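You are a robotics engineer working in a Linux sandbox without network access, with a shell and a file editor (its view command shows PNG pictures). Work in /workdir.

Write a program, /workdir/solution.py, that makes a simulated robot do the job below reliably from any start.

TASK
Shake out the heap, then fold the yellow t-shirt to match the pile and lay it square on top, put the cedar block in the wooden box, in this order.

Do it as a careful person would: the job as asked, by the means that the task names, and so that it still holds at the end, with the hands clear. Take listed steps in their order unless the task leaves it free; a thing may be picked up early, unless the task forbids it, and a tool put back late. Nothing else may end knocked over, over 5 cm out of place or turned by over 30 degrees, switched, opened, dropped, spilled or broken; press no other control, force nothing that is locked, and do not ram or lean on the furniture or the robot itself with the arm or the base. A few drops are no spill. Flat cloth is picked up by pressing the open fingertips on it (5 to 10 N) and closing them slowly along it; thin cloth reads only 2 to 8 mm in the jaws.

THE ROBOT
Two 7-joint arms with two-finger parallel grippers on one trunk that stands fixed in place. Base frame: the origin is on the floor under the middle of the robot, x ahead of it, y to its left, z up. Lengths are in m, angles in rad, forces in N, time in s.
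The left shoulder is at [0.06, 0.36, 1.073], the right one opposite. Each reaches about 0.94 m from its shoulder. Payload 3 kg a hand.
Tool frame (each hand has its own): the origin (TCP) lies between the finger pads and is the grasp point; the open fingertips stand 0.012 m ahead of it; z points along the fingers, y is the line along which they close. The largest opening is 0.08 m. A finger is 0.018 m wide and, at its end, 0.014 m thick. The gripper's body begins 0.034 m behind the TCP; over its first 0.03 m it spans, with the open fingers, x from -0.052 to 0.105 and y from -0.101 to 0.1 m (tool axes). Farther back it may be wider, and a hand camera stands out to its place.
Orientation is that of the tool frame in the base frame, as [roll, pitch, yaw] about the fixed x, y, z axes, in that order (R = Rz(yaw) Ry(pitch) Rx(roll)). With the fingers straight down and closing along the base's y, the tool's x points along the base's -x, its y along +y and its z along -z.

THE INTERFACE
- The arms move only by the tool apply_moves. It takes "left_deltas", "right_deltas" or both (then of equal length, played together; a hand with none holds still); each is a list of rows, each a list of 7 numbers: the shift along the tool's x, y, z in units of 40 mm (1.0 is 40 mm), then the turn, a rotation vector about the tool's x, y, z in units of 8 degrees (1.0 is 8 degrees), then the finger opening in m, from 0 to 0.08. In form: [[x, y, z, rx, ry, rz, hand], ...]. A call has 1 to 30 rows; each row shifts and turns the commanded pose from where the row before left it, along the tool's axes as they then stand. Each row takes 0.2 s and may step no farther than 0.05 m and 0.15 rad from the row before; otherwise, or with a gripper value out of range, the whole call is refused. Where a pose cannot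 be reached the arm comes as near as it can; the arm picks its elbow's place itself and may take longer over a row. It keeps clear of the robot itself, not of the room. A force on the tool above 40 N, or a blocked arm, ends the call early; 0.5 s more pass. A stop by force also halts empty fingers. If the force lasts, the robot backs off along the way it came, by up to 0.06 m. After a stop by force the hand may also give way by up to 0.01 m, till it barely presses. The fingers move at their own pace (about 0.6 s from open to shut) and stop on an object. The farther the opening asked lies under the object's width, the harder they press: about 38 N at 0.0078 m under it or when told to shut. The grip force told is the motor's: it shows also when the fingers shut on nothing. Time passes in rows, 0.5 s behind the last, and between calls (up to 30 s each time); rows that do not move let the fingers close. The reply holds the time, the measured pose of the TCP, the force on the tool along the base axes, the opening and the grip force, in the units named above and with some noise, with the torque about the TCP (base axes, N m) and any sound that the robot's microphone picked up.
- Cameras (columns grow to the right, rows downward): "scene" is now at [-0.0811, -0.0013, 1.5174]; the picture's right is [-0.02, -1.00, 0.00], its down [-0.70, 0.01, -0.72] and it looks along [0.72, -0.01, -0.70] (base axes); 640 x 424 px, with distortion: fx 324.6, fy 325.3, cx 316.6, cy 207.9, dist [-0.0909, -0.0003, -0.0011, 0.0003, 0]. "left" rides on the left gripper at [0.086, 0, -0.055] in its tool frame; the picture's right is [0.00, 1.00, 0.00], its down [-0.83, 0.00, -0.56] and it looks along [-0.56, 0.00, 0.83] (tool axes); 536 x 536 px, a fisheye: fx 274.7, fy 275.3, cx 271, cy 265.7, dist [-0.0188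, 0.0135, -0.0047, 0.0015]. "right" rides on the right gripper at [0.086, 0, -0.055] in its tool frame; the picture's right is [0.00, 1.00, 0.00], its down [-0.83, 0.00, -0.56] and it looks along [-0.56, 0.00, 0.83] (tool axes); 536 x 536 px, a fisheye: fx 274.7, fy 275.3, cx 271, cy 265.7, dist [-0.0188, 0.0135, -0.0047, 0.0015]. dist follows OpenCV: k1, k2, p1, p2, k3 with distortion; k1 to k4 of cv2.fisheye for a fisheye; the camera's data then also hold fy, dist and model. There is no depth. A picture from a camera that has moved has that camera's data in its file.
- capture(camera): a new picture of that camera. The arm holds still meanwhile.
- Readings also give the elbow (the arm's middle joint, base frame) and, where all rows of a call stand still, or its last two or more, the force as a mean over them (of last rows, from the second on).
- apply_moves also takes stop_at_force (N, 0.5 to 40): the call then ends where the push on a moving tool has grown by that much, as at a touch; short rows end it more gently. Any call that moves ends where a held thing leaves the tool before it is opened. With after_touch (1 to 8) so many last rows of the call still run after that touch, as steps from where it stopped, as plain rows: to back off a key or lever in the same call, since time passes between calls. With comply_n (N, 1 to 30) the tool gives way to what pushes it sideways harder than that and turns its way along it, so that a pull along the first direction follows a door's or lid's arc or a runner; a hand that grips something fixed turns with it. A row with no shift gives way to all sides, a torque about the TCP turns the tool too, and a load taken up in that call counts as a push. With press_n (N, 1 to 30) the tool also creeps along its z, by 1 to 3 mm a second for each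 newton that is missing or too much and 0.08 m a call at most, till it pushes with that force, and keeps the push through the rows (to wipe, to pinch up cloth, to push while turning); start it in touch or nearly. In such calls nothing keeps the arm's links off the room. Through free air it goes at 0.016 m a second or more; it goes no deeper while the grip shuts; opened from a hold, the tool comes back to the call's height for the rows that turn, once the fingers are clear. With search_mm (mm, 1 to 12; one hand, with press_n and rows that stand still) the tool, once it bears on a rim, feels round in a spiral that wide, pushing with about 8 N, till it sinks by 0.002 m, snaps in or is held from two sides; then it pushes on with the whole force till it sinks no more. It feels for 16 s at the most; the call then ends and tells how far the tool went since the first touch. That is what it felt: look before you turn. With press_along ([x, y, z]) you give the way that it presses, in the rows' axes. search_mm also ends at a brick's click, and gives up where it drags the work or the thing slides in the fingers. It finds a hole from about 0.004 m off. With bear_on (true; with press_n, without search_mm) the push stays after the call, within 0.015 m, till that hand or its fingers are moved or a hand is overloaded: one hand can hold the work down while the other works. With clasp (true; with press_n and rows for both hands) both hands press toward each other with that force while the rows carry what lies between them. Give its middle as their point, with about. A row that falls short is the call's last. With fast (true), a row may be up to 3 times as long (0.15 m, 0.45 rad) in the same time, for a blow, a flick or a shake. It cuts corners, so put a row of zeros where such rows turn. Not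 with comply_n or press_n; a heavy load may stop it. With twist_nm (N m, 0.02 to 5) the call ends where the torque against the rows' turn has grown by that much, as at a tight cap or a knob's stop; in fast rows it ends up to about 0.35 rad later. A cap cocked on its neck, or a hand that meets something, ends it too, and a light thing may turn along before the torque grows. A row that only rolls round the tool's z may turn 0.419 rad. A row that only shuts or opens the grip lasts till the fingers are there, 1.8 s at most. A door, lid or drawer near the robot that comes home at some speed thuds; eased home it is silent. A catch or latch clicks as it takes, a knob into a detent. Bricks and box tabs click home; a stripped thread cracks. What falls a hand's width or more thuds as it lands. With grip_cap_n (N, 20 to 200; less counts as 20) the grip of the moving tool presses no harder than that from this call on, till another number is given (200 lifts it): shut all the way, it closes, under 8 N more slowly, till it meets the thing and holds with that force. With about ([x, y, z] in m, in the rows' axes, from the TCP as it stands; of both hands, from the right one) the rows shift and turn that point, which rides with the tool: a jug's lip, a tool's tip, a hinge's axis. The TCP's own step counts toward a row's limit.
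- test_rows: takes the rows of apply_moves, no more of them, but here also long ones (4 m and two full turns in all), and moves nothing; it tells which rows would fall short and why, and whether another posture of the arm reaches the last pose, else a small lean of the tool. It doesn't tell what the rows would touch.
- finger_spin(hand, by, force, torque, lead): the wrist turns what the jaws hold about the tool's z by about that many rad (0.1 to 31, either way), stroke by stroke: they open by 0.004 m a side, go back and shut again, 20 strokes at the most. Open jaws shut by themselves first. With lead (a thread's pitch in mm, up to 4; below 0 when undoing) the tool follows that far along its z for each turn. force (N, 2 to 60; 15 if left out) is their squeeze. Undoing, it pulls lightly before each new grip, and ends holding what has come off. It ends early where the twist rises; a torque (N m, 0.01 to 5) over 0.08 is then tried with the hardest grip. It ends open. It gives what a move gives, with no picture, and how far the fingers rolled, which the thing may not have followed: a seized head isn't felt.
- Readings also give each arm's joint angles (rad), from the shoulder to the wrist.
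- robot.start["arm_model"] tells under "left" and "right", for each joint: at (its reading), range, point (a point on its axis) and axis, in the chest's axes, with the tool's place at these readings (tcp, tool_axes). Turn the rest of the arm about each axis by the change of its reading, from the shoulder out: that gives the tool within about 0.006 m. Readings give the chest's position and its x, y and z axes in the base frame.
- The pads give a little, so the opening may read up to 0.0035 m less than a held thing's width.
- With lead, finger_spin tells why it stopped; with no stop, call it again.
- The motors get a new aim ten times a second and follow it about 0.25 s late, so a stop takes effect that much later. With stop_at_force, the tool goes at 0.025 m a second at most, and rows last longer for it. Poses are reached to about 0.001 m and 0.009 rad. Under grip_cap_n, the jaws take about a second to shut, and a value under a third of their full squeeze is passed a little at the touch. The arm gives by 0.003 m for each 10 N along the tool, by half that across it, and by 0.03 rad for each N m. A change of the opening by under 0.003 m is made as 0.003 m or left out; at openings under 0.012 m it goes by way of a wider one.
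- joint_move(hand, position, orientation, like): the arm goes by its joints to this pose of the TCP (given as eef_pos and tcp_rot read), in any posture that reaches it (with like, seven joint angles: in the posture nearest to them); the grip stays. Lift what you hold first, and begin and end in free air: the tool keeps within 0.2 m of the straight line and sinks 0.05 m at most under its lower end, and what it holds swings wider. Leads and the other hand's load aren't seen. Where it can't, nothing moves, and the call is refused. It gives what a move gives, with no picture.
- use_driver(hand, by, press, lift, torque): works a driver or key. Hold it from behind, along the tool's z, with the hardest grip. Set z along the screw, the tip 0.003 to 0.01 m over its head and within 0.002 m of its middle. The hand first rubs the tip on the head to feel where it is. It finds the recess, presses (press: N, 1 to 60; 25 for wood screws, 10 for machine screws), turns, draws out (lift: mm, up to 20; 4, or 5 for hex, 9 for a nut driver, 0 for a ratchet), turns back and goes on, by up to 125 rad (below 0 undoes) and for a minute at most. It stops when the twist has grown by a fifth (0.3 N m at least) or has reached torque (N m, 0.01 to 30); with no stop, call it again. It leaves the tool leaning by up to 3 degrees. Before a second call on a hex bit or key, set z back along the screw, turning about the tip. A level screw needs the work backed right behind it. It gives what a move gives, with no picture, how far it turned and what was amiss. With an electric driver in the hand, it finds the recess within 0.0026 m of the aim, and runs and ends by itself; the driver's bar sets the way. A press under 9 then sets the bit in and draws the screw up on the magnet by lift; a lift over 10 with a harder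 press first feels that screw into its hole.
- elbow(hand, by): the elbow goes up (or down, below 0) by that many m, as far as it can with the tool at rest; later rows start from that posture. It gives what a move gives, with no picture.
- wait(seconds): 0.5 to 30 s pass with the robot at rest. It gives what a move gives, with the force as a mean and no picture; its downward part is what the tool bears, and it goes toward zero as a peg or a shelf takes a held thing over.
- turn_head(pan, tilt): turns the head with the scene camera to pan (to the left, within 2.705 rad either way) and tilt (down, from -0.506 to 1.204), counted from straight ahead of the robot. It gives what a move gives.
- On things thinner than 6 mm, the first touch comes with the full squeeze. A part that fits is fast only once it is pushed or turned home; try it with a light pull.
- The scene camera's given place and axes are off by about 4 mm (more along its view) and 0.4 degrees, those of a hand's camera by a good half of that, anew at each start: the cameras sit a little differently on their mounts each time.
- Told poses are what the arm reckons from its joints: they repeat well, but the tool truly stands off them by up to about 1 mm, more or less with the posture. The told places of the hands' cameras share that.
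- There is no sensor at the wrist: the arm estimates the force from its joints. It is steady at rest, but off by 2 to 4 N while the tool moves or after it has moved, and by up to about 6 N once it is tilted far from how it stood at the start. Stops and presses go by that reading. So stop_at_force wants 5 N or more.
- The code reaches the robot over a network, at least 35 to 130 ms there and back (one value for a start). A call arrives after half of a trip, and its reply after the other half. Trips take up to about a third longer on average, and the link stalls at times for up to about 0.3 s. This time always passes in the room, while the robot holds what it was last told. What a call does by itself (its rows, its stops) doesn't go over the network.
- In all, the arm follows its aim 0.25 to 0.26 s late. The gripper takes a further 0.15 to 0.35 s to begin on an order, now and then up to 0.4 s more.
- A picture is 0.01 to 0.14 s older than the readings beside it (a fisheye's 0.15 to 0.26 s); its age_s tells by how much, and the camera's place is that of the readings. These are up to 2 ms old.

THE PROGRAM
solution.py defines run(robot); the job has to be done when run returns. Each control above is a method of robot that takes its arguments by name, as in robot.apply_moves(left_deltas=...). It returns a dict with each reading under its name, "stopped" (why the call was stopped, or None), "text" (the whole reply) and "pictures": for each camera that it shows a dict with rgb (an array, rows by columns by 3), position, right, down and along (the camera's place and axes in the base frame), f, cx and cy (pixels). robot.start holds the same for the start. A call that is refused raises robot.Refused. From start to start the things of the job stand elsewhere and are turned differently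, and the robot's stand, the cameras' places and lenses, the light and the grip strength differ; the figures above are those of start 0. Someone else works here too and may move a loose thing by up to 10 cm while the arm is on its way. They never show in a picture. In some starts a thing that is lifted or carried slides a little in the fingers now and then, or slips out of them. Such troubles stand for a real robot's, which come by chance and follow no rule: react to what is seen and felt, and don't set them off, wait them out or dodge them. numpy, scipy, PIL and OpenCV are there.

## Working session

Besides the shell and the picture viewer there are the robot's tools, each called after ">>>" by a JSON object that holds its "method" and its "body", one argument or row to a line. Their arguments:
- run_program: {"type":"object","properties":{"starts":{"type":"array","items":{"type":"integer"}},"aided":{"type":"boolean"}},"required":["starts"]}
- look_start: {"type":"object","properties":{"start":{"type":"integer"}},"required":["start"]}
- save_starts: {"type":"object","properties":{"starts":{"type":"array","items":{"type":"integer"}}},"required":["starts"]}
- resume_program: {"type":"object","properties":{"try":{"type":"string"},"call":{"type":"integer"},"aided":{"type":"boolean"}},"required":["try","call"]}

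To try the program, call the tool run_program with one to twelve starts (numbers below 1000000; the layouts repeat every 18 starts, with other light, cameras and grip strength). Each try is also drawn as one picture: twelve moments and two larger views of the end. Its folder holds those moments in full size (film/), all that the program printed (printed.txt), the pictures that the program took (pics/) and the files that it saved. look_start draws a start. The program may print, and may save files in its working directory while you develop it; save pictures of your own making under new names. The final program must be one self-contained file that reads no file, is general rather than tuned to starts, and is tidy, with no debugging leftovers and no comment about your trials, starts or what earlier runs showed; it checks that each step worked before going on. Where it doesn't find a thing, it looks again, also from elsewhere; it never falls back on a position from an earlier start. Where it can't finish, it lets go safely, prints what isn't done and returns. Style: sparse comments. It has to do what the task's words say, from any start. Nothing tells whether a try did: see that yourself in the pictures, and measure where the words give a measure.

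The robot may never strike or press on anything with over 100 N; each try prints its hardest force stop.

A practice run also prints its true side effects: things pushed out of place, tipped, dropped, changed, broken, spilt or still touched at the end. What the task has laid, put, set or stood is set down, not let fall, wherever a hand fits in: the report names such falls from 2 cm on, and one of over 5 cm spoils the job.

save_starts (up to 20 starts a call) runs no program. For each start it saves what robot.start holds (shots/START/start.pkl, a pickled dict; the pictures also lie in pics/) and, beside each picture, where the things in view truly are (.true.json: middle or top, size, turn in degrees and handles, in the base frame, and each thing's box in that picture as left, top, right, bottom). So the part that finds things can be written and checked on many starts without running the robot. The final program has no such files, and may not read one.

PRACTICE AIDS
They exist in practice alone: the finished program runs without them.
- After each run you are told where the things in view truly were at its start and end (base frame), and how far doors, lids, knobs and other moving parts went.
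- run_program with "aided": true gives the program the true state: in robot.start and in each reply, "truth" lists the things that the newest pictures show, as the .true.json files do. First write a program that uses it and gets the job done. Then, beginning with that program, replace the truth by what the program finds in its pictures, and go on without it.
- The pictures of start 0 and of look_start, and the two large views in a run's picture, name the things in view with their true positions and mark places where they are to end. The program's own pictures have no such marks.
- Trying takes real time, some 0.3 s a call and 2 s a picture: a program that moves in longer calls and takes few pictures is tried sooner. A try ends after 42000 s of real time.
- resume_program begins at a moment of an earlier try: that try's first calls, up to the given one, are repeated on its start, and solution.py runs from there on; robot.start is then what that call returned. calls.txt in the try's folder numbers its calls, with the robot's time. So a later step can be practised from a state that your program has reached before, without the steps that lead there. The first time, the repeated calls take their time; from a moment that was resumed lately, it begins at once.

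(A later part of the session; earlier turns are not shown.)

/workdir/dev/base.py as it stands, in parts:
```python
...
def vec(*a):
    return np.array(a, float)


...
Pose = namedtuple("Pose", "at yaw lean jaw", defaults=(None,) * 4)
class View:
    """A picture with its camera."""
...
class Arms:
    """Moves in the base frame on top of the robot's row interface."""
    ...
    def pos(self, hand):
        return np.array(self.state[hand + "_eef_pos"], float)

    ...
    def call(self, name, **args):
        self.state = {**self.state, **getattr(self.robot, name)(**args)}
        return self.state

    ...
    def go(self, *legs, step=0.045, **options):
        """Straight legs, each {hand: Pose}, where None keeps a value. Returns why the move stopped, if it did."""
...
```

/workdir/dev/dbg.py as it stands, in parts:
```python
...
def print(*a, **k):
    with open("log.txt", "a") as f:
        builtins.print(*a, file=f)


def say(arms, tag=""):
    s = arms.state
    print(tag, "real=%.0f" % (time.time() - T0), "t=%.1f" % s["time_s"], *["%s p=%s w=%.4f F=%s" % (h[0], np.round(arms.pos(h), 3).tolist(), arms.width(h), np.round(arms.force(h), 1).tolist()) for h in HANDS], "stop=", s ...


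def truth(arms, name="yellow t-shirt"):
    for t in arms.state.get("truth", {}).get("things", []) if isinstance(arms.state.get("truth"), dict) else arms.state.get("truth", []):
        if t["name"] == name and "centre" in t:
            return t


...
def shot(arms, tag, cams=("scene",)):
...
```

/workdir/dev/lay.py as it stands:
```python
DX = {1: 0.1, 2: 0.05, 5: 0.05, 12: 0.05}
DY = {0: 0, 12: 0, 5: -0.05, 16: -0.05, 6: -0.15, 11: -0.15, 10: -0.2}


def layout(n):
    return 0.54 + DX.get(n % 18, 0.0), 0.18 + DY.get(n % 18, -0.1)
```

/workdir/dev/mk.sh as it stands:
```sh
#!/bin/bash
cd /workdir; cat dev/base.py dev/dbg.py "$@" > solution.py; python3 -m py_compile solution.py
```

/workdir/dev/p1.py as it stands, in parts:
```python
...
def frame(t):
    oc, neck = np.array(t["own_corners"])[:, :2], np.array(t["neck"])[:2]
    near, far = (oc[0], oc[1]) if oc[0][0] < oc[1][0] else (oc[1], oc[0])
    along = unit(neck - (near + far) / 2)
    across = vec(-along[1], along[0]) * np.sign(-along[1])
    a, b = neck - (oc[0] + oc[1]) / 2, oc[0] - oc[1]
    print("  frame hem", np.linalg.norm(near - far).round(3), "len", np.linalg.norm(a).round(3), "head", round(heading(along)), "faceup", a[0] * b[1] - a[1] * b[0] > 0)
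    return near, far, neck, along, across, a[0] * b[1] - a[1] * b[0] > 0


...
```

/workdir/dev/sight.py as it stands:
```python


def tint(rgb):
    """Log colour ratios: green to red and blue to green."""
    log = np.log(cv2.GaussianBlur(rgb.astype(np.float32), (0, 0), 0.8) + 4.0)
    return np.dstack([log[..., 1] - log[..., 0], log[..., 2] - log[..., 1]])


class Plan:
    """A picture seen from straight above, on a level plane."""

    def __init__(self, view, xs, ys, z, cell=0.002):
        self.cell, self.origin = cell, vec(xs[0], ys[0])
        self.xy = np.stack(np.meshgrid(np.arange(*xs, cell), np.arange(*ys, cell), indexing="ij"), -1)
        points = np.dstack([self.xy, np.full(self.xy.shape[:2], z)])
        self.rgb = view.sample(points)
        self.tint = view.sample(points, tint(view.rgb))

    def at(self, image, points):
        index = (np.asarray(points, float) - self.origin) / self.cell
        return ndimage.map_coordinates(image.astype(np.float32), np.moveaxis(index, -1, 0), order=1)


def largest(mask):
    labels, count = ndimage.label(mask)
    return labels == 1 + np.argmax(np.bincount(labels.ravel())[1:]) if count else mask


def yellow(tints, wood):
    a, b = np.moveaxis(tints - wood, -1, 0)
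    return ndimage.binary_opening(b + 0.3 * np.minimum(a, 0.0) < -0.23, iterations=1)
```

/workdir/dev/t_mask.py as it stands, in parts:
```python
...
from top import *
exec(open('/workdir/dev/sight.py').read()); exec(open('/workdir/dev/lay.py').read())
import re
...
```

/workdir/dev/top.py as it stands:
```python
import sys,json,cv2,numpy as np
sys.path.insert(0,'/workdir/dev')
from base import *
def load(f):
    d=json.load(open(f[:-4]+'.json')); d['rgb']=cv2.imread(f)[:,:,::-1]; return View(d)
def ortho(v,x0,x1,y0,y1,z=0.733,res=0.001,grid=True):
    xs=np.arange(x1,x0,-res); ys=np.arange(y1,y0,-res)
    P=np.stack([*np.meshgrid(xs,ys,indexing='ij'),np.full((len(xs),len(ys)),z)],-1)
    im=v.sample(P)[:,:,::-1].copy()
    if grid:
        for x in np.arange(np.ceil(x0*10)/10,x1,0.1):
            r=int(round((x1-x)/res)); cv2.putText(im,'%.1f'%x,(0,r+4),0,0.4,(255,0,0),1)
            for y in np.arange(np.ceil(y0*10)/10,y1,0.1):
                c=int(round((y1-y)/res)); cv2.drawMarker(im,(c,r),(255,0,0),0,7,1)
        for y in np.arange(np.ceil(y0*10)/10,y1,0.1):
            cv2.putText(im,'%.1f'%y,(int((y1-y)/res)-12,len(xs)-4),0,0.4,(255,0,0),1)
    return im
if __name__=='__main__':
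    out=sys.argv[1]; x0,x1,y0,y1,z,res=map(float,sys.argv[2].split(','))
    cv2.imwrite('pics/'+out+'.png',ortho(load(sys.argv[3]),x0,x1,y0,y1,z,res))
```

View /workdir/pics/m.png

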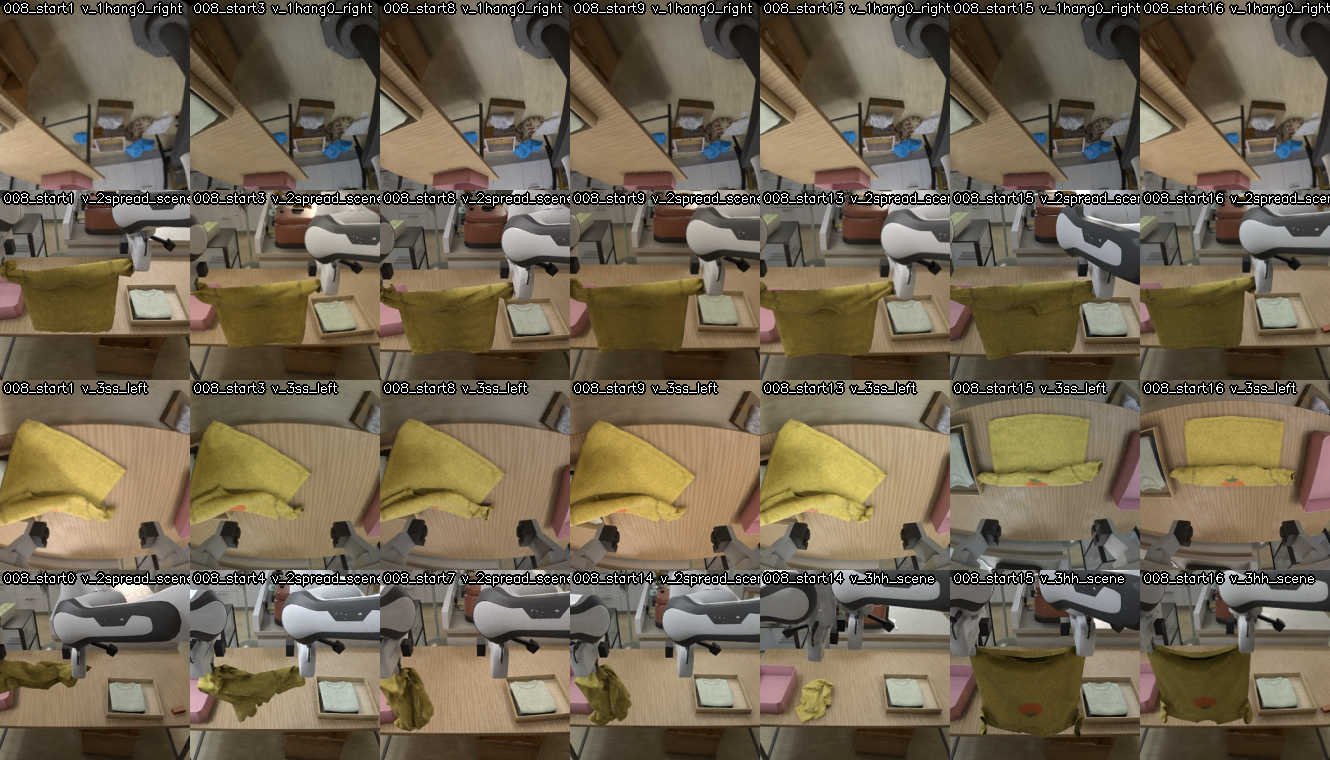

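```bash
cd /workdir; cat > /tmp/h.py <<'E'
import sys; sys.path.insert(0,'/workdir/dev')
from top import *
import glob
ims=[]
for n in (3,16,0,1,4,7,14,6):
    v=load(f'runs/008_start{n}/v_0heap_left.png')
    t=[t for f in glob.glob(f'shots/{n}/pics/*.true.json') for t in json.load(open(f))['things'] if t['name'].startswith('yellow')][0]
    c=t['centre']; r=.0009
    im=ortho(v,c[0]-.15,c[0]+.15,c[1]-.15,c[1]+.15,0.733,r,False)
    for i,p in enumerate(t['own_corners']+[t['neck']]):
        q=(int((c[1]+.15-p[1])/r),int((c[0]+.15-p[0])/r)); cv2.circle(im,q,3,(255,0,0),-1); cv2.putText(im,'HHSSN'[i]+str(i),q,0,.4,(255,0,0),1)
    ims.append(im[:330,:330]); print(n,v.pos.round(3),c)
cv2.imwrite('pics/m.png',np.vstack([np.hstack(ims[:4]),np.hstack(ims[4:])]))
E
python3 /tmp/h.py
```

```text
3 [0.564 0.179 1.056] [0.699, 0.177, 0.762]
16 [0.563 0.226 1.056] [0.699, 0.227, 0.762]
0 [0.564 0.277 1.056] [0.699, 0.277, 0.762]
1 [0.663 0.177 1.055] [0.799, 0.177, 0.762]
4 [0.544 0.184 1.056] [0.681, 0.183, 0.762]
7 [0.545 0.182 1.056] [0.681, 0.183, 0.762]
14 [0.544 0.183 1.056] [0.681, 0.183, 0.762]
6 [0.546 0.133 1.056] [0.681, 0.133, 0.762]
```

View /workdir/pics/m.png

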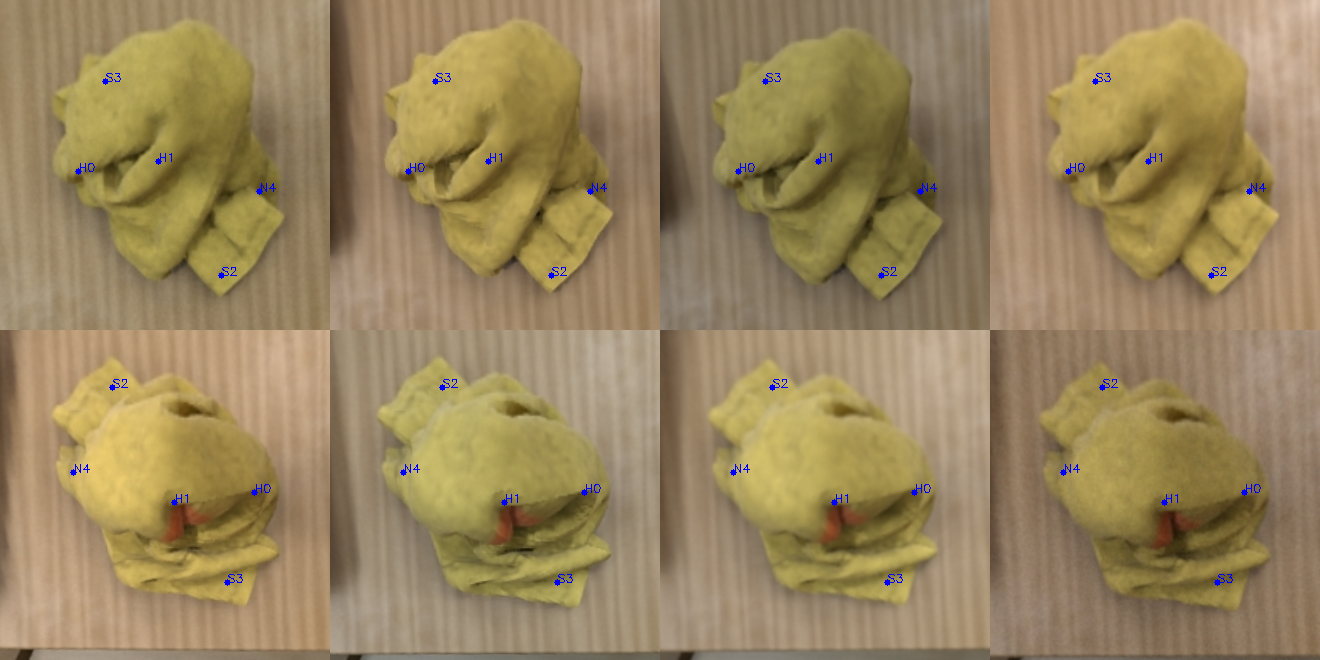

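```bash
cd /workdir; cat > /tmp/h.py <<'E'
import sys,pickle; sys.path.insert(0,'/workdir/dev')
from top import *
exec(open('/workdir/dev/sight.py').read())
ims=[]
for n in range(18):
    st=pickle.load(open(f'shots/{n}/start.pkl','rb'))
    v=View(st['pictures']['scene'])
    P=Plan(v,(0.42,1.15),(-0.8,0.8),0.73,0.005)
    im=P.rgb[::-1,::-1,::-1].copy(); cv2.putText(im,str(n),(2,14),0,.5,(255,0,0),2)
    ims.append(im)
cv2.imwrite('pics/m.png',np.vstack([np.hstack(ims[i:i+3]) for i in range(0,18,3)]))
E
python3 /tmp/h.py
```

```text
(no output)
```

View /workdir/pics/m.png

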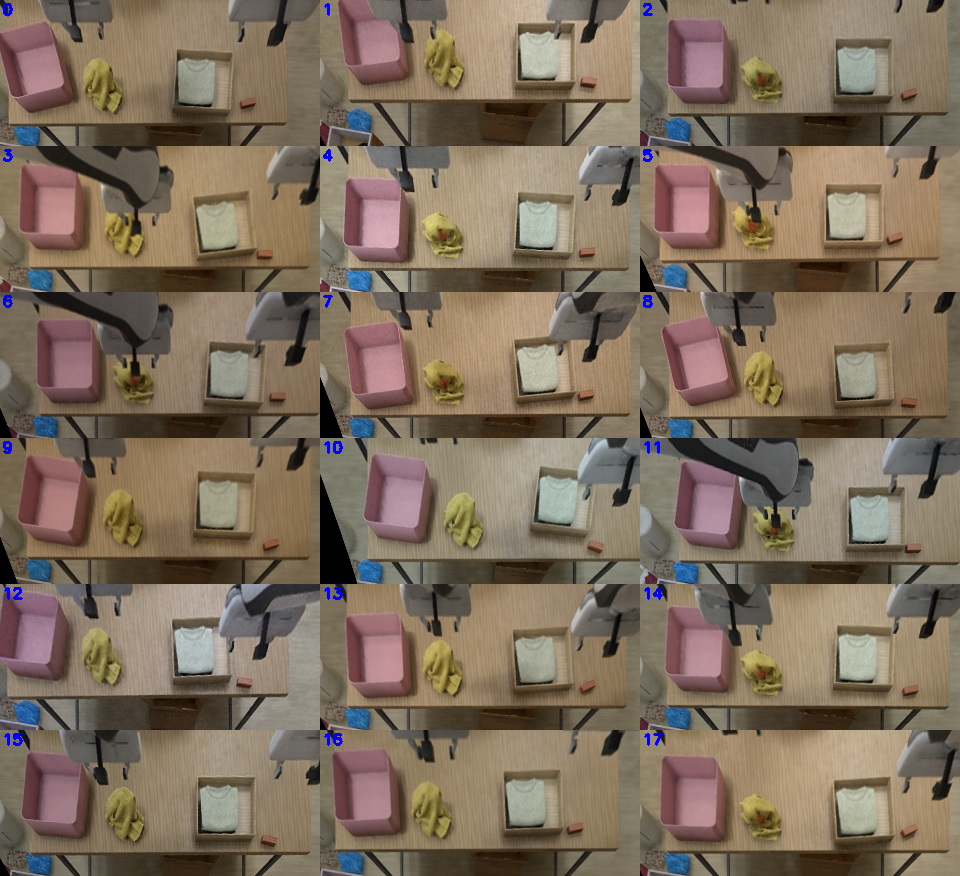

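```bash
cd /workdir; cat > dev/p5.py <<'E'
TZ = 0.73
NO = vec(0, 0)


def run(robot):
    A = Arms(robot)
    A.go({"left": Pose(vec(0.62, 0.22, 1.12), 0.0, NO, 0.08), "right": Pose(vec(0.62, -0.30, 1.12), 0.0, NO, 0.08)}, step=0.09, fast=True)
    T = {}
    for c in ("left", "right", "scene"):
        shot(A, "0over", (c,))
        for name in ("yellow t-shirt", "folded green t-shirt", "cedar block", "wooden box", "folded blue t-shirt"):
            if truth(A, name):
                T[name] = truth(A, name)
    print(T)
    h, p, b = [vec(*T[k]["centre"]) for k in ("yellow t-shirt", "folded green t-shirt", "cedar block")]
    for i, d in enumerate((0.06, -0.06)):
        A.go({"left": Pose(vec(h[0] + 0.07, h[1] + d, TZ + 0.25)), "right": Pose(vec(p[0] + 0.07, p[1] - 0.03 + d, TZ + 0.28))}, step=0.09, fast=True)
        A.call("wait", seconds=0.5)
        shot(A, "1close%d" % i, ("left", "right"))
    A.go({"left": Pose(vec(0.55, 0.3, 1.05)), "right": Pose(vec(b[0], b[1], TZ + 0.14), truth(A, "cedar block")["yaw"] + 90 if truth(A, "cedar block") else 0.0)}, step=0.09, fast=True)
    A.call("wait", seconds=0.5)
    shot(A, "2block", ("right",))
    print(truth(A, "cedar block"))
    say(A, "end")
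E
dev/mk.sh dev/lay.py dev/sight.py dev/p5.py
```

```text
(no output)
```

>>> {"method": "run_program", "body": {
  "starts": [0,1,2,3,5,6,7,8,10,11,12,17],
  "aided": true
}}

```text
start 0: the program ran to its end; ended at 12 s after 15 calls; force stops 0; side effects: none; picture: runs/014_start0/film.png
truly, at the start (base frame, m): yellow t-shirt middle [0.699, 0.277, 0.762], its own corners (two of the hem, then the upper outer ends) [[0.695, 0.356, 0.731], [0.704, 0.284, 0.731], [0.601, 0.228, 0.731], [0.776, 0.332, 0.731]], the middle of its top edge [0.677, 0.193, 0.735], 20% lying open; cedar block middle [0.63, -0.443, 0.74], turned -76.0 degrees; wooden box top [0.72, -0.215, 0.735], turned -94.0 degrees; folded green t-shirt middle [0.716, -0.181, 0.766], turned -92.0 degrees; wooden box middle [0.72, -0.215, 0.75], turned -94.0 degrees; folded blue t-shirt middle [0.726, -0.192, 0.745], turned -95.0 degrees; pink basket middle [0.763, 0.581, 0.772], turned 14.0 degrees
truly, at the end (base frame, m): yellow t-shirt middle [0.699, 0.277, 0.762], its own corners (two of the hem, then the upper outer ends) [[0.695, 0.356, 0.731], [0.704, 0.284, 0.731], [0.601, 0.228, 0.731], [0.776, 0.332, 0.731]], the middle of its top edge [0.677, 0.193, 0.735], 20% lying open; cedar block middle [0.63, -0.443, 0.74], turned -76.0 degrees; wooden box top [0.72, -0.215, 0.735], turned -94.0 degrees; wooden box middle [0.72, -0.215, 0.75], turned -94.0 degrees; folded green t-shirt middle [0.716, -0.181, 0.766], turned -92.0 degrees; folded blue t-shirt middle [0.726, -0.192, 0.745], turned -95.0 degrees

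start 1: the program ran to its end; ended at 12 s after 15 calls; force stops 0; side effects: none; picture: runs/014_start1/film.png
truly, at the start (base frame, m): yellow t-shirt middle [0.799, 0.177, 0.762], its own corners (two of the hem, then the upper outer ends) [[0.795, 0.256, 0.731], [0.804, 0.184, 0.731], [0.701, 0.128, 0.731], [0.876, 0.232, 0.731]], the middle of its top edge [0.777, 0.093, 0.735], 20% lying open; cedar block middle [0.712, -0.528, 0.74], turned -97.0 degrees; wooden box top [0.825, -0.31, 0.735], turned -90.0 degrees; folded green t-shirt middle [0.818, -0.277, 0.766], turned -89.0 degrees; folded blue t-shirt middle [0.829, -0.284, 0.745], turned -91.0 degrees; wooden box middle [0.825, -0.31, 0.75], turned -90.0 degrees
truly, at the end (base frame, m): yellow t-shirt middle [0.799, 0.177, 0.762], its own corners (two of the hem, then the upper outer ends) [[0.795, 0.256, 0.731], [0.804, 0.184, 0.731], [0.701, 0.128, 0.731], [0.876, 0.232, 0.731]], the middle of its top edge [0.777, 0.093, 0.735], 20% lying open; cedar block middle [0.712, -0.528, 0.74], turned -97.0 degrees; wooden box top [0.825, -0.31, 0.735], turned -90.0 degrees; wooden box middle [0.825, -0.31, 0.75], turned -90.0 degrees; folded green t-shirt middle [0.818, -0.277, 0.766], turned -89.0 degrees; folded blue t-shirt middle [0.829, -0.284, 0.745], turned -91.0 degrees

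start 2: the program ran to its end; ended at 11 s after 15 calls; force stops 0; side effects: none; picture: runs/014_start2/film.png
truly, at the start (base frame, m): yellow t-shirt middle [0.731, 0.183, 0.762], its own corners (two of the hem, then the upper outer ends) [[0.735, 0.104, 0.731], [0.726, 0.176, 0.731], [0.829, 0.232, 0.731], [0.654, 0.128, 0.731]], the middle of its top edge [0.753, 0.267, 0.735], 21% lying open; cedar block middle [0.67, -0.542, 0.74], turned -70.0 degrees; wooden box top [0.775, -0.31, 0.735], turned -90.0 degrees; folded green t-shirt middle [0.768, -0.277, 0.766], turned -89.0 degrees; folded blue t-shirt middle [0.779, -0.284, 0.745], turned -91.0 degrees; wooden box middle [0.775, -0.31, 0.75], turned -90.0 degrees
truly, at the end (base frame, m): yellow t-shirt middle [0.731, 0.183, 0.762], its own corners (two of the hem, then the upper outer ends) [[0.735, 0.104, 0.731], [0.726, 0.176, 0.731], [0.829, 0.232, 0.731], [0.654, 0.128, 0.731]], the middle of its top edge [0.753, 0.267, 0.735], 21% lying open; cedar block middle [0.67, -0.542, 0.74], turned -70.0 degrees; wooden box top [0.775, -0.31, 0.735], turned -90.0 degrees; wooden box middle [0.775, -0.31, 0.75], turned -90.0 degrees; folded green t-shirt middle [0.768, -0.277, 0.766], turned -89.0 degrees; folded blue t-shirt middle [0.779, -0.284, 0.745], turned -91.0 degrees; pink basket middle [0.788, 0.464, 0.772], turned -1.0 degrees

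start 3: the program ran to its end; ended at 10 s after 15 calls; force stops 0; side effects: none; picture: runs/014_start3/film.png
truly, at the start (base frame, m): yellow t-shirt middle [0.699, 0.177, 0.762], its own corners (two of the hem, then the upper outer ends) [[0.695, 0.256, 0.731], [0.704, 0.184, 0.731], [0.601, 0.128, 0.731], [0.776, 0.232, 0.731]], the middle of its top edge [0.677, 0.093, 0.735], 20% lying open; cedar block middle [0.59, -0.517, 0.74], turned -92.0 degrees; wooden box top [0.719, -0.307, 0.735], turned -84.0 degrees; folded green t-shirt middle [0.709, -0.274, 0.766], turned -82.0 degrees; wooden box middle [0.719, -0.307, 0.75], turned -84.0 degrees; folded blue t-shirt middle [0.722, -0.276, 0.745], turned -85.0 degrees
truly, at the end (base frame, m): yellow t-shirt middle [0.699, 0.177, 0.762], its own corners (two of the hem, then the upper outer ends) [[0.695, 0.256, 0.731], [0.704, 0.184, 0.731], [0.601, 0.128, 0.731], [0.776, 0.232, 0.731]], the middle of its top edge [0.677, 0.093, 0.735], 20% lying open; cedar block middle [0.59, -0.517, 0.74], turned -92.0 degrees; wooden box top [0.719, -0.307, 0.735], turned -84.0 degrees; wooden box middle [0.719, -0.307, 0.75], turned -84.0 degrees; folded green t-shirt middle [0.709, -0.274, 0.766], turned -82.0 degrees; folded blue t-shirt middle [0.722, -0.276, 0.745], turned -85.0 degrees; pink basket middle [0.776, 0.505, 0.772], turned -2.0 degrees

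start 5: the program ran to its end; ended at 12 s after 15 calls; force stops 0; side effects: none; picture: runs/014_start5/film.png
truly, at the start (base frame, m): yellow t-shirt middle [0.731, 0.233, 0.762], its own corners (two of the hem, then the upper outer ends) [[0.735, 0.154, 0.731], [0.726, 0.226, 0.731], [0.829, 0.282, 0.731], [0.654, 0.178, 0.731]], the middle of its top edge [0.753, 0.317, 0.735], 21% lying open; cedar block middle [0.676, -0.468, 0.74], turned -72.0 degrees; wooden box top [0.775, -0.259, 0.735], turned -90.0 degrees; folded green t-shirt middle [0.768, -0.225, 0.766], turned -89.0 degrees; wooden box middle [0.775, -0.259, 0.75], turned -90.0 degrees; folded blue t-shirt middle [0.779, -0.233, 0.745], turned -92.0 degrees
truly, at the end (base frame, m): yellow t-shirt middle [0.731, 0.233, 0.762], its own corners (two of the hem, then the upper outer ends) [[0.735, 0.154, 0.731], [0.726, 0.226, 0.731], [0.829, 0.282, 0.731], [0.654, 0.178, 0.731]], the middle of its top edge [0.753, 0.317, 0.735], 21% lying open; cedar block middle [0.676, -0.468, 0.74], turned -72.0 degrees; wooden box top [0.775, -0.259, 0.735], turned -90.0 degrees; wooden box middle [0.775, -0.259, 0.75], turned -90.0 degrees; folded green t-shirt middle [0.768, -0.225, 0.766], turned -89.0 degrees; folded blue t-shirt middle [0.779, -0.233, 0.745], turned -92.0 degrees; pink basket middle [0.796, 0.532, 0.772], turned -1.0 degrees

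start 6: the program ran to its end; ended at 11 s after 15 calls; force stops 0; side effects: none; picture: runs/014_start6/film.png
truly, at the start (base frame, m): yellow t-shirt middle [0.681, 0.133, 0.762], its own corners (two of the hem, then the upper outer ends) [[0.685, 0.054, 0.731], [0.676, 0.126, 0.731], [0.779, 0.182, 0.731], [0.604, 0.078, 0.731]], the middle of its top edge [0.703, 0.217, 0.735], 21% lying open; cedar block middle [0.611, -0.578, 0.74], turned -91.0 degrees; wooden box top [0.708, -0.361, 0.735], turned -94.0 degrees; folded green t-shirt middle [0.704, -0.328, 0.766], turned -92.0 degrees
truly, at the end (base frame, m): yellow t-shirt middle [0.681, 0.133, 0.762], its own corners (two of the hem, then the upper outer ends) [[0.685, 0.054, 0.731], [0.676, 0.126, 0.731], [0.779, 0.182, 0.731], [0.604, 0.078, 0.731]], the middle of its top edge [0.703, 0.217, 0.735], 21% lying open; cedar block middle [0.611, -0.578, 0.74], turned -91.0 degrees; wooden box top [0.708, -0.361, 0.735], turned -94.0 degrees; wooden box middle [0.708, -0.361, 0.75], turned -94.0 degrees; folded green t-shirt middle [0.704, -0.328, 0.766], turned -92.0 degrees; folded blue t-shirt middle [0.714, -0.339, 0.745], turned -95.0 degrees; pink basket middle [0.743, 0.43, 0.772], turned 0.0 degrees

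start 7: the program ran to its end; ended at 10 s after 15 calls; force stops 0; side effects: none; picture: runs/014_start7/film.png
truly, at the start (base frame, m): yellow t-shirt middle [0.681, 0.183, 0.762], its own corners (two of the hem, then the upper outer ends) [[0.685, 0.104, 0.731], [0.676, 0.176, 0.731], [0.779, 0.232, 0.731], [0.604, 0.128, 0.731]], the middle of its top edge [0.703, 0.267, 0.735], 21% lying open; cedar block middle [0.623, -0.519, 0.74], turned -79.0 degrees; wooden box top [0.741, -0.306, 0.735], turned -85.0 degrees; folded green t-shirt middle [0.732, -0.273, 0.766], turned -84.0 degrees; folded blue t-shirt middle [0.745, -0.276, 0.745], turned -86.0 degrees; pink basket middle [0.728, 0.477, 0.772], turned 7.0 degrees; wooden box middle [0.741, -0.306, 0.75], turned -85.0 degrees
truly, at the end (base frame, m): yellow t-shirt middle [0.681, 0.183, 0.762], its own corners (two of the hem, then the upper outer ends) [[0.685, 0.104, 0.731], [0.676, 0.176, 0.731], [0.779, 0.232, 0.731], [0.604, 0.128, 0.731]], the middle of its top edge [0.703, 0.267, 0.735], 21% lying open; cedar block middle [0.623, -0.519, 0.74], turned -79.0 degrees; wooden box top [0.741, -0.306, 0.735], turned -85.0 degrees; wooden box middle [0.741, -0.306, 0.75], turned -85.0 degrees; folded green t-shirt middle [0.732, -0.273, 0.766], turned -84.0 degrees; folded blue t-shirt middle [0.745, -0.276, 0.745], turned -86.0 degrees; pink basket middle [0.728, 0.477, 0.772], turned 7.0 degrees

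start 8: the program ran to its end; ended at 11 s after 15 calls; force stops 0; side effects: none; picture: runs/014_start8/film.png
truly, at the start (base frame, m): yellow t-shirt middle [0.699, 0.177, 0.762], its own corners (two of the hem, then the upper outer ends) [[0.695, 0.256, 0.731], [0.704, 0.184, 0.731], [0.601, 0.128, 0.731], [0.776, 0.232, 0.731]], the middle of its top edge [0.677, 0.093, 0.735], 20% lying open; cedar block middle [0.596, -0.544, 0.74], turned -96.0 degrees; wooden box top [0.722, -0.309, 0.735], turned -87.0 degrees; folded green t-shirt middle [0.713, -0.276, 0.766], turned -86.0 degrees; folded blue t-shirt middle [0.727, -0.281, 0.745], turned -88.0 degrees; wooden box middle [0.722, -0.309, 0.75], turned -87.0 degrees; pink basket middle [0.761, 0.472, 0.772], turned 13.0 degrees
truly, at the end (base frame, m): yellow t-shirt middle [0.699, 0.177, 0.762], its own corners (two of the hem, then the upper outer ends) [[0.695, 0.256, 0.731], [0.704, 0.184, 0.731], [0.601, 0.128, 0.731], [0.776, 0.232, 0.731]], the middle of its top edge [0.677, 0.093, 0.735], 20% lying open; cedar block middle [0.596, -0.544, 0.74], turned -96.0 degrees; wooden box top [0.722, -0.309, 0.735], turned -87.0 degrees; wooden box middle [0.722, -0.309, 0.75], turned -87.0 degrees; folded green t-shirt middle [0.713, -0.276, 0.766], turned -86.0 degrees; folded blue t-shirt middle [0.727, -0.281, 0.745], turned -88.0 degrees; pink basket middle [0.761, 0.472, 0.772], turned 13.0 degrees

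start 10: the program ran to its end; ended at 11 s after 15 calls; force stops 0; side effects: none; picture: runs/014_start10/film.png
truly, at the start (base frame, m): yellow t-shirt middle [0.699, 0.077, 0.762], its own corners (two of the hem, then the upper outer ends) [[0.695, 0.156, 0.731], [0.704, 0.084, 0.731], [0.601, 0.028, 0.731], [0.776, 0.132, 0.731]], the middle of its top edge [0.677, -0.007, 0.735], 20% lying open; cedar block middle [0.591, -0.577, 0.74], turned -109.0 degrees; wooden box top [0.798, -0.409, 0.735], turned -97.0 degrees; folded green t-shirt middle [0.795, -0.375, 0.766], turned -96.0 degrees; folded blue t-shirt middle [0.805, -0.389, 0.745], turned -98.0 degrees; wooden box middle [0.798, -0.409, 0.75], turned -97.0 degrees
truly, at the end (base frame, m): yellow t-shirt middle [0.699, 0.077, 0.762], its own corners (two of the hem, then the upper outer ends) [[0.695, 0.156, 0.731], [0.704, 0.084, 0.731], [0.601, 0.028, 0.731], [0.776, 0.132, 0.731]], the middle of its top edge [0.677, -0.007, 0.735], 20% lying open; cedar block middle [0.591, -0.577, 0.74], turned -109.0 degrees; wooden box top [0.798, -0.409, 0.735], turned -97.0 degrees; wooden box middle [0.798, -0.409, 0.75], turned -97.0 degrees; folded green t-shirt middle [0.795, -0.375, 0.766], turned -96.0 degrees; folded blue t-shirt middle [0.805, -0.389, 0.745], turned -98.0 degrees; pink basket middle [0.778, 0.375, 0.772], turned -8.0 degrees

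start 11: the program ran to its end; ended at 11 s after 15 calls; force stops 0; side effects: none; picture: runs/014_start11/film.png
truly, at the start (base frame, m): yellow t-shirt middle [0.681, 0.133, 0.762], its own corners (two of the hem, then the upper outer ends) [[0.685, 0.054, 0.731], [0.676, 0.126, 0.731], [0.779, 0.182, 0.731], [0.604, 0.078, 0.731]], the middle of its top edge [0.703, 0.217, 0.735], 21% lying open; cedar block middle [0.599, -0.555, 0.74], turned -88.0 degrees; wooden box top [0.728, -0.362, 0.735], turned -89.0 degrees; folded green t-shirt middle [0.721, -0.329, 0.766], turned -88.0 degrees; folded blue t-shirt middle [0.732, -0.336, 0.745], turned -91.0 degrees; wooden box middle [0.728, -0.362, 0.75], turned -89.0 degrees
truly, at the end (base frame, m): yellow t-shirt middle [0.681, 0.133, 0.762], its own corners (two of the hem, then the upper outer ends) [[0.685, 0.054, 0.731], [0.676, 0.126, 0.731], [0.779, 0.182, 0.731], [0.604, 0.078, 0.731]], the middle of its top edge [0.703, 0.217, 0.735], 21% lying open; cedar block middle [0.599, -0.555, 0.74], turned -88.0 degrees; wooden box top [0.728, -0.362, 0.735], turned -89.0 degrees; wooden box middle [0.728, -0.362, 0.75], turned -89.0 degrees; folded green t-shirt middle [0.721, -0.329, 0.766], turned -88.0 degrees; folded blue t-shirt middle [0.732, -0.336, 0.745], turned -91.0 degrees; pink basket middle [0.756, 0.427, 0.772], turned -6.0 degrees

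start 12: the program ran to its end; ended at 13 s after 15 calls; force stops 0; side effects: none; picture: runs/014_start12/film.png
truly, at the start (base frame, m): yellow t-shirt middle [0.749, 0.277, 0.762], its own corners (two of the hem, then the upper outer ends) [[0.745, 0.356, 0.731], [0.754, 0.284, 0.731], [0.651, 0.228, 0.731], [0.826, 0.332, 0.731]], the middle of its top edge [0.727, 0.193, 0.735], 20% lying open; cedar block middle [0.637, -0.421, 0.74], turned -99.0 degrees; wooden box top [0.782, -0.205, 0.735], turned -88.0 degrees; folded green t-shirt middle [0.774, -0.172, 0.766], turned -87.0 degrees; wooden box middle [0.782, -0.205, 0.75], turned -88.0 degrees; folded blue t-shirt middle [0.787, -0.178, 0.745], turned -89.0 degrees
truly, at the end (base frame, m): yellow t-shirt middle [0.749, 0.277, 0.762], its own corners (two of the hem, then the upper outer ends) [[0.745, 0.356, 0.731], [0.754, 0.284, 0.731], [0.651, 0.228, 0.731], [0.826, 0.332, 0.731]], the middle of its top edge [0.727, 0.193, 0.735], 20% lying open; cedar block middle [0.637, -0.421, 0.74], turned -99.0 degrees; wooden box top [0.782, -0.205, 0.735], turned -88.0 degrees; wooden box middle [0.782, -0.205, 0.75], turned -88.0 degrees; folded green t-shirt middle [0.774, -0.172, 0.766], turned -87.0 degrees; folded blue t-shirt middle [0.787, -0.178, 0.745], turned -89.0 degrees

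start 17: the program ran to its end; ended at 11 s after 15 calls; force stops 0; side effects: none; picture: runs/014_start17/film.png
truly, at the start (base frame, m): yellow t-shirt middle [0.681, 0.183, 0.762], its own corners (two of the hem, then the upper outer ends) [[0.685, 0.104, 0.731], [0.676, 0.176, 0.731], [0.779, 0.232, 0.731], [0.604, 0.128, 0.731]], the middle of its top edge [0.703, 0.267, 0.735], 21% lying open; cedar block middle [0.626, -0.54, 0.74], turned -64.0 degrees; wooden box top [0.71, -0.308, 0.735], turned -86.0 degrees; folded green t-shirt middle [0.701, -0.276, 0.766], turned -85.0 degrees; wooden box middle [0.71, -0.308, 0.75], turned -86.0 degrees; folded blue t-shirt middle [0.715, -0.28, 0.745], turned -88.0 degrees
truly, at the end (base frame, m): yellow t-shirt middle [0.681, 0.183, 0.762], its own corners (two of the hem, then the upper outer ends) [[0.685, 0.104, 0.731], [0.676, 0.176, 0.731], [0.779, 0.232, 0.731], [0.604, 0.128, 0.731]], the middle of its top edge [0.703, 0.267, 0.735], 21% lying open; cedar block middle [0.626, -0.54, 0.74], turned -64.0 degrees; wooden box top [0.71, -0.308, 0.735], turned -86.0 degrees; wooden box middle [0.71, -0.308, 0.75], turned -86.0 degrees; folded green t-shirt middle [0.701, -0.276, 0.766], turned -85.0 degrees; folded blue t-shirt middle [0.715, -0.28, 0.745], turned -88.0 degrees; pink basket middle [0.736, 0.485, 0.772], turned -2.0 degrees
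```

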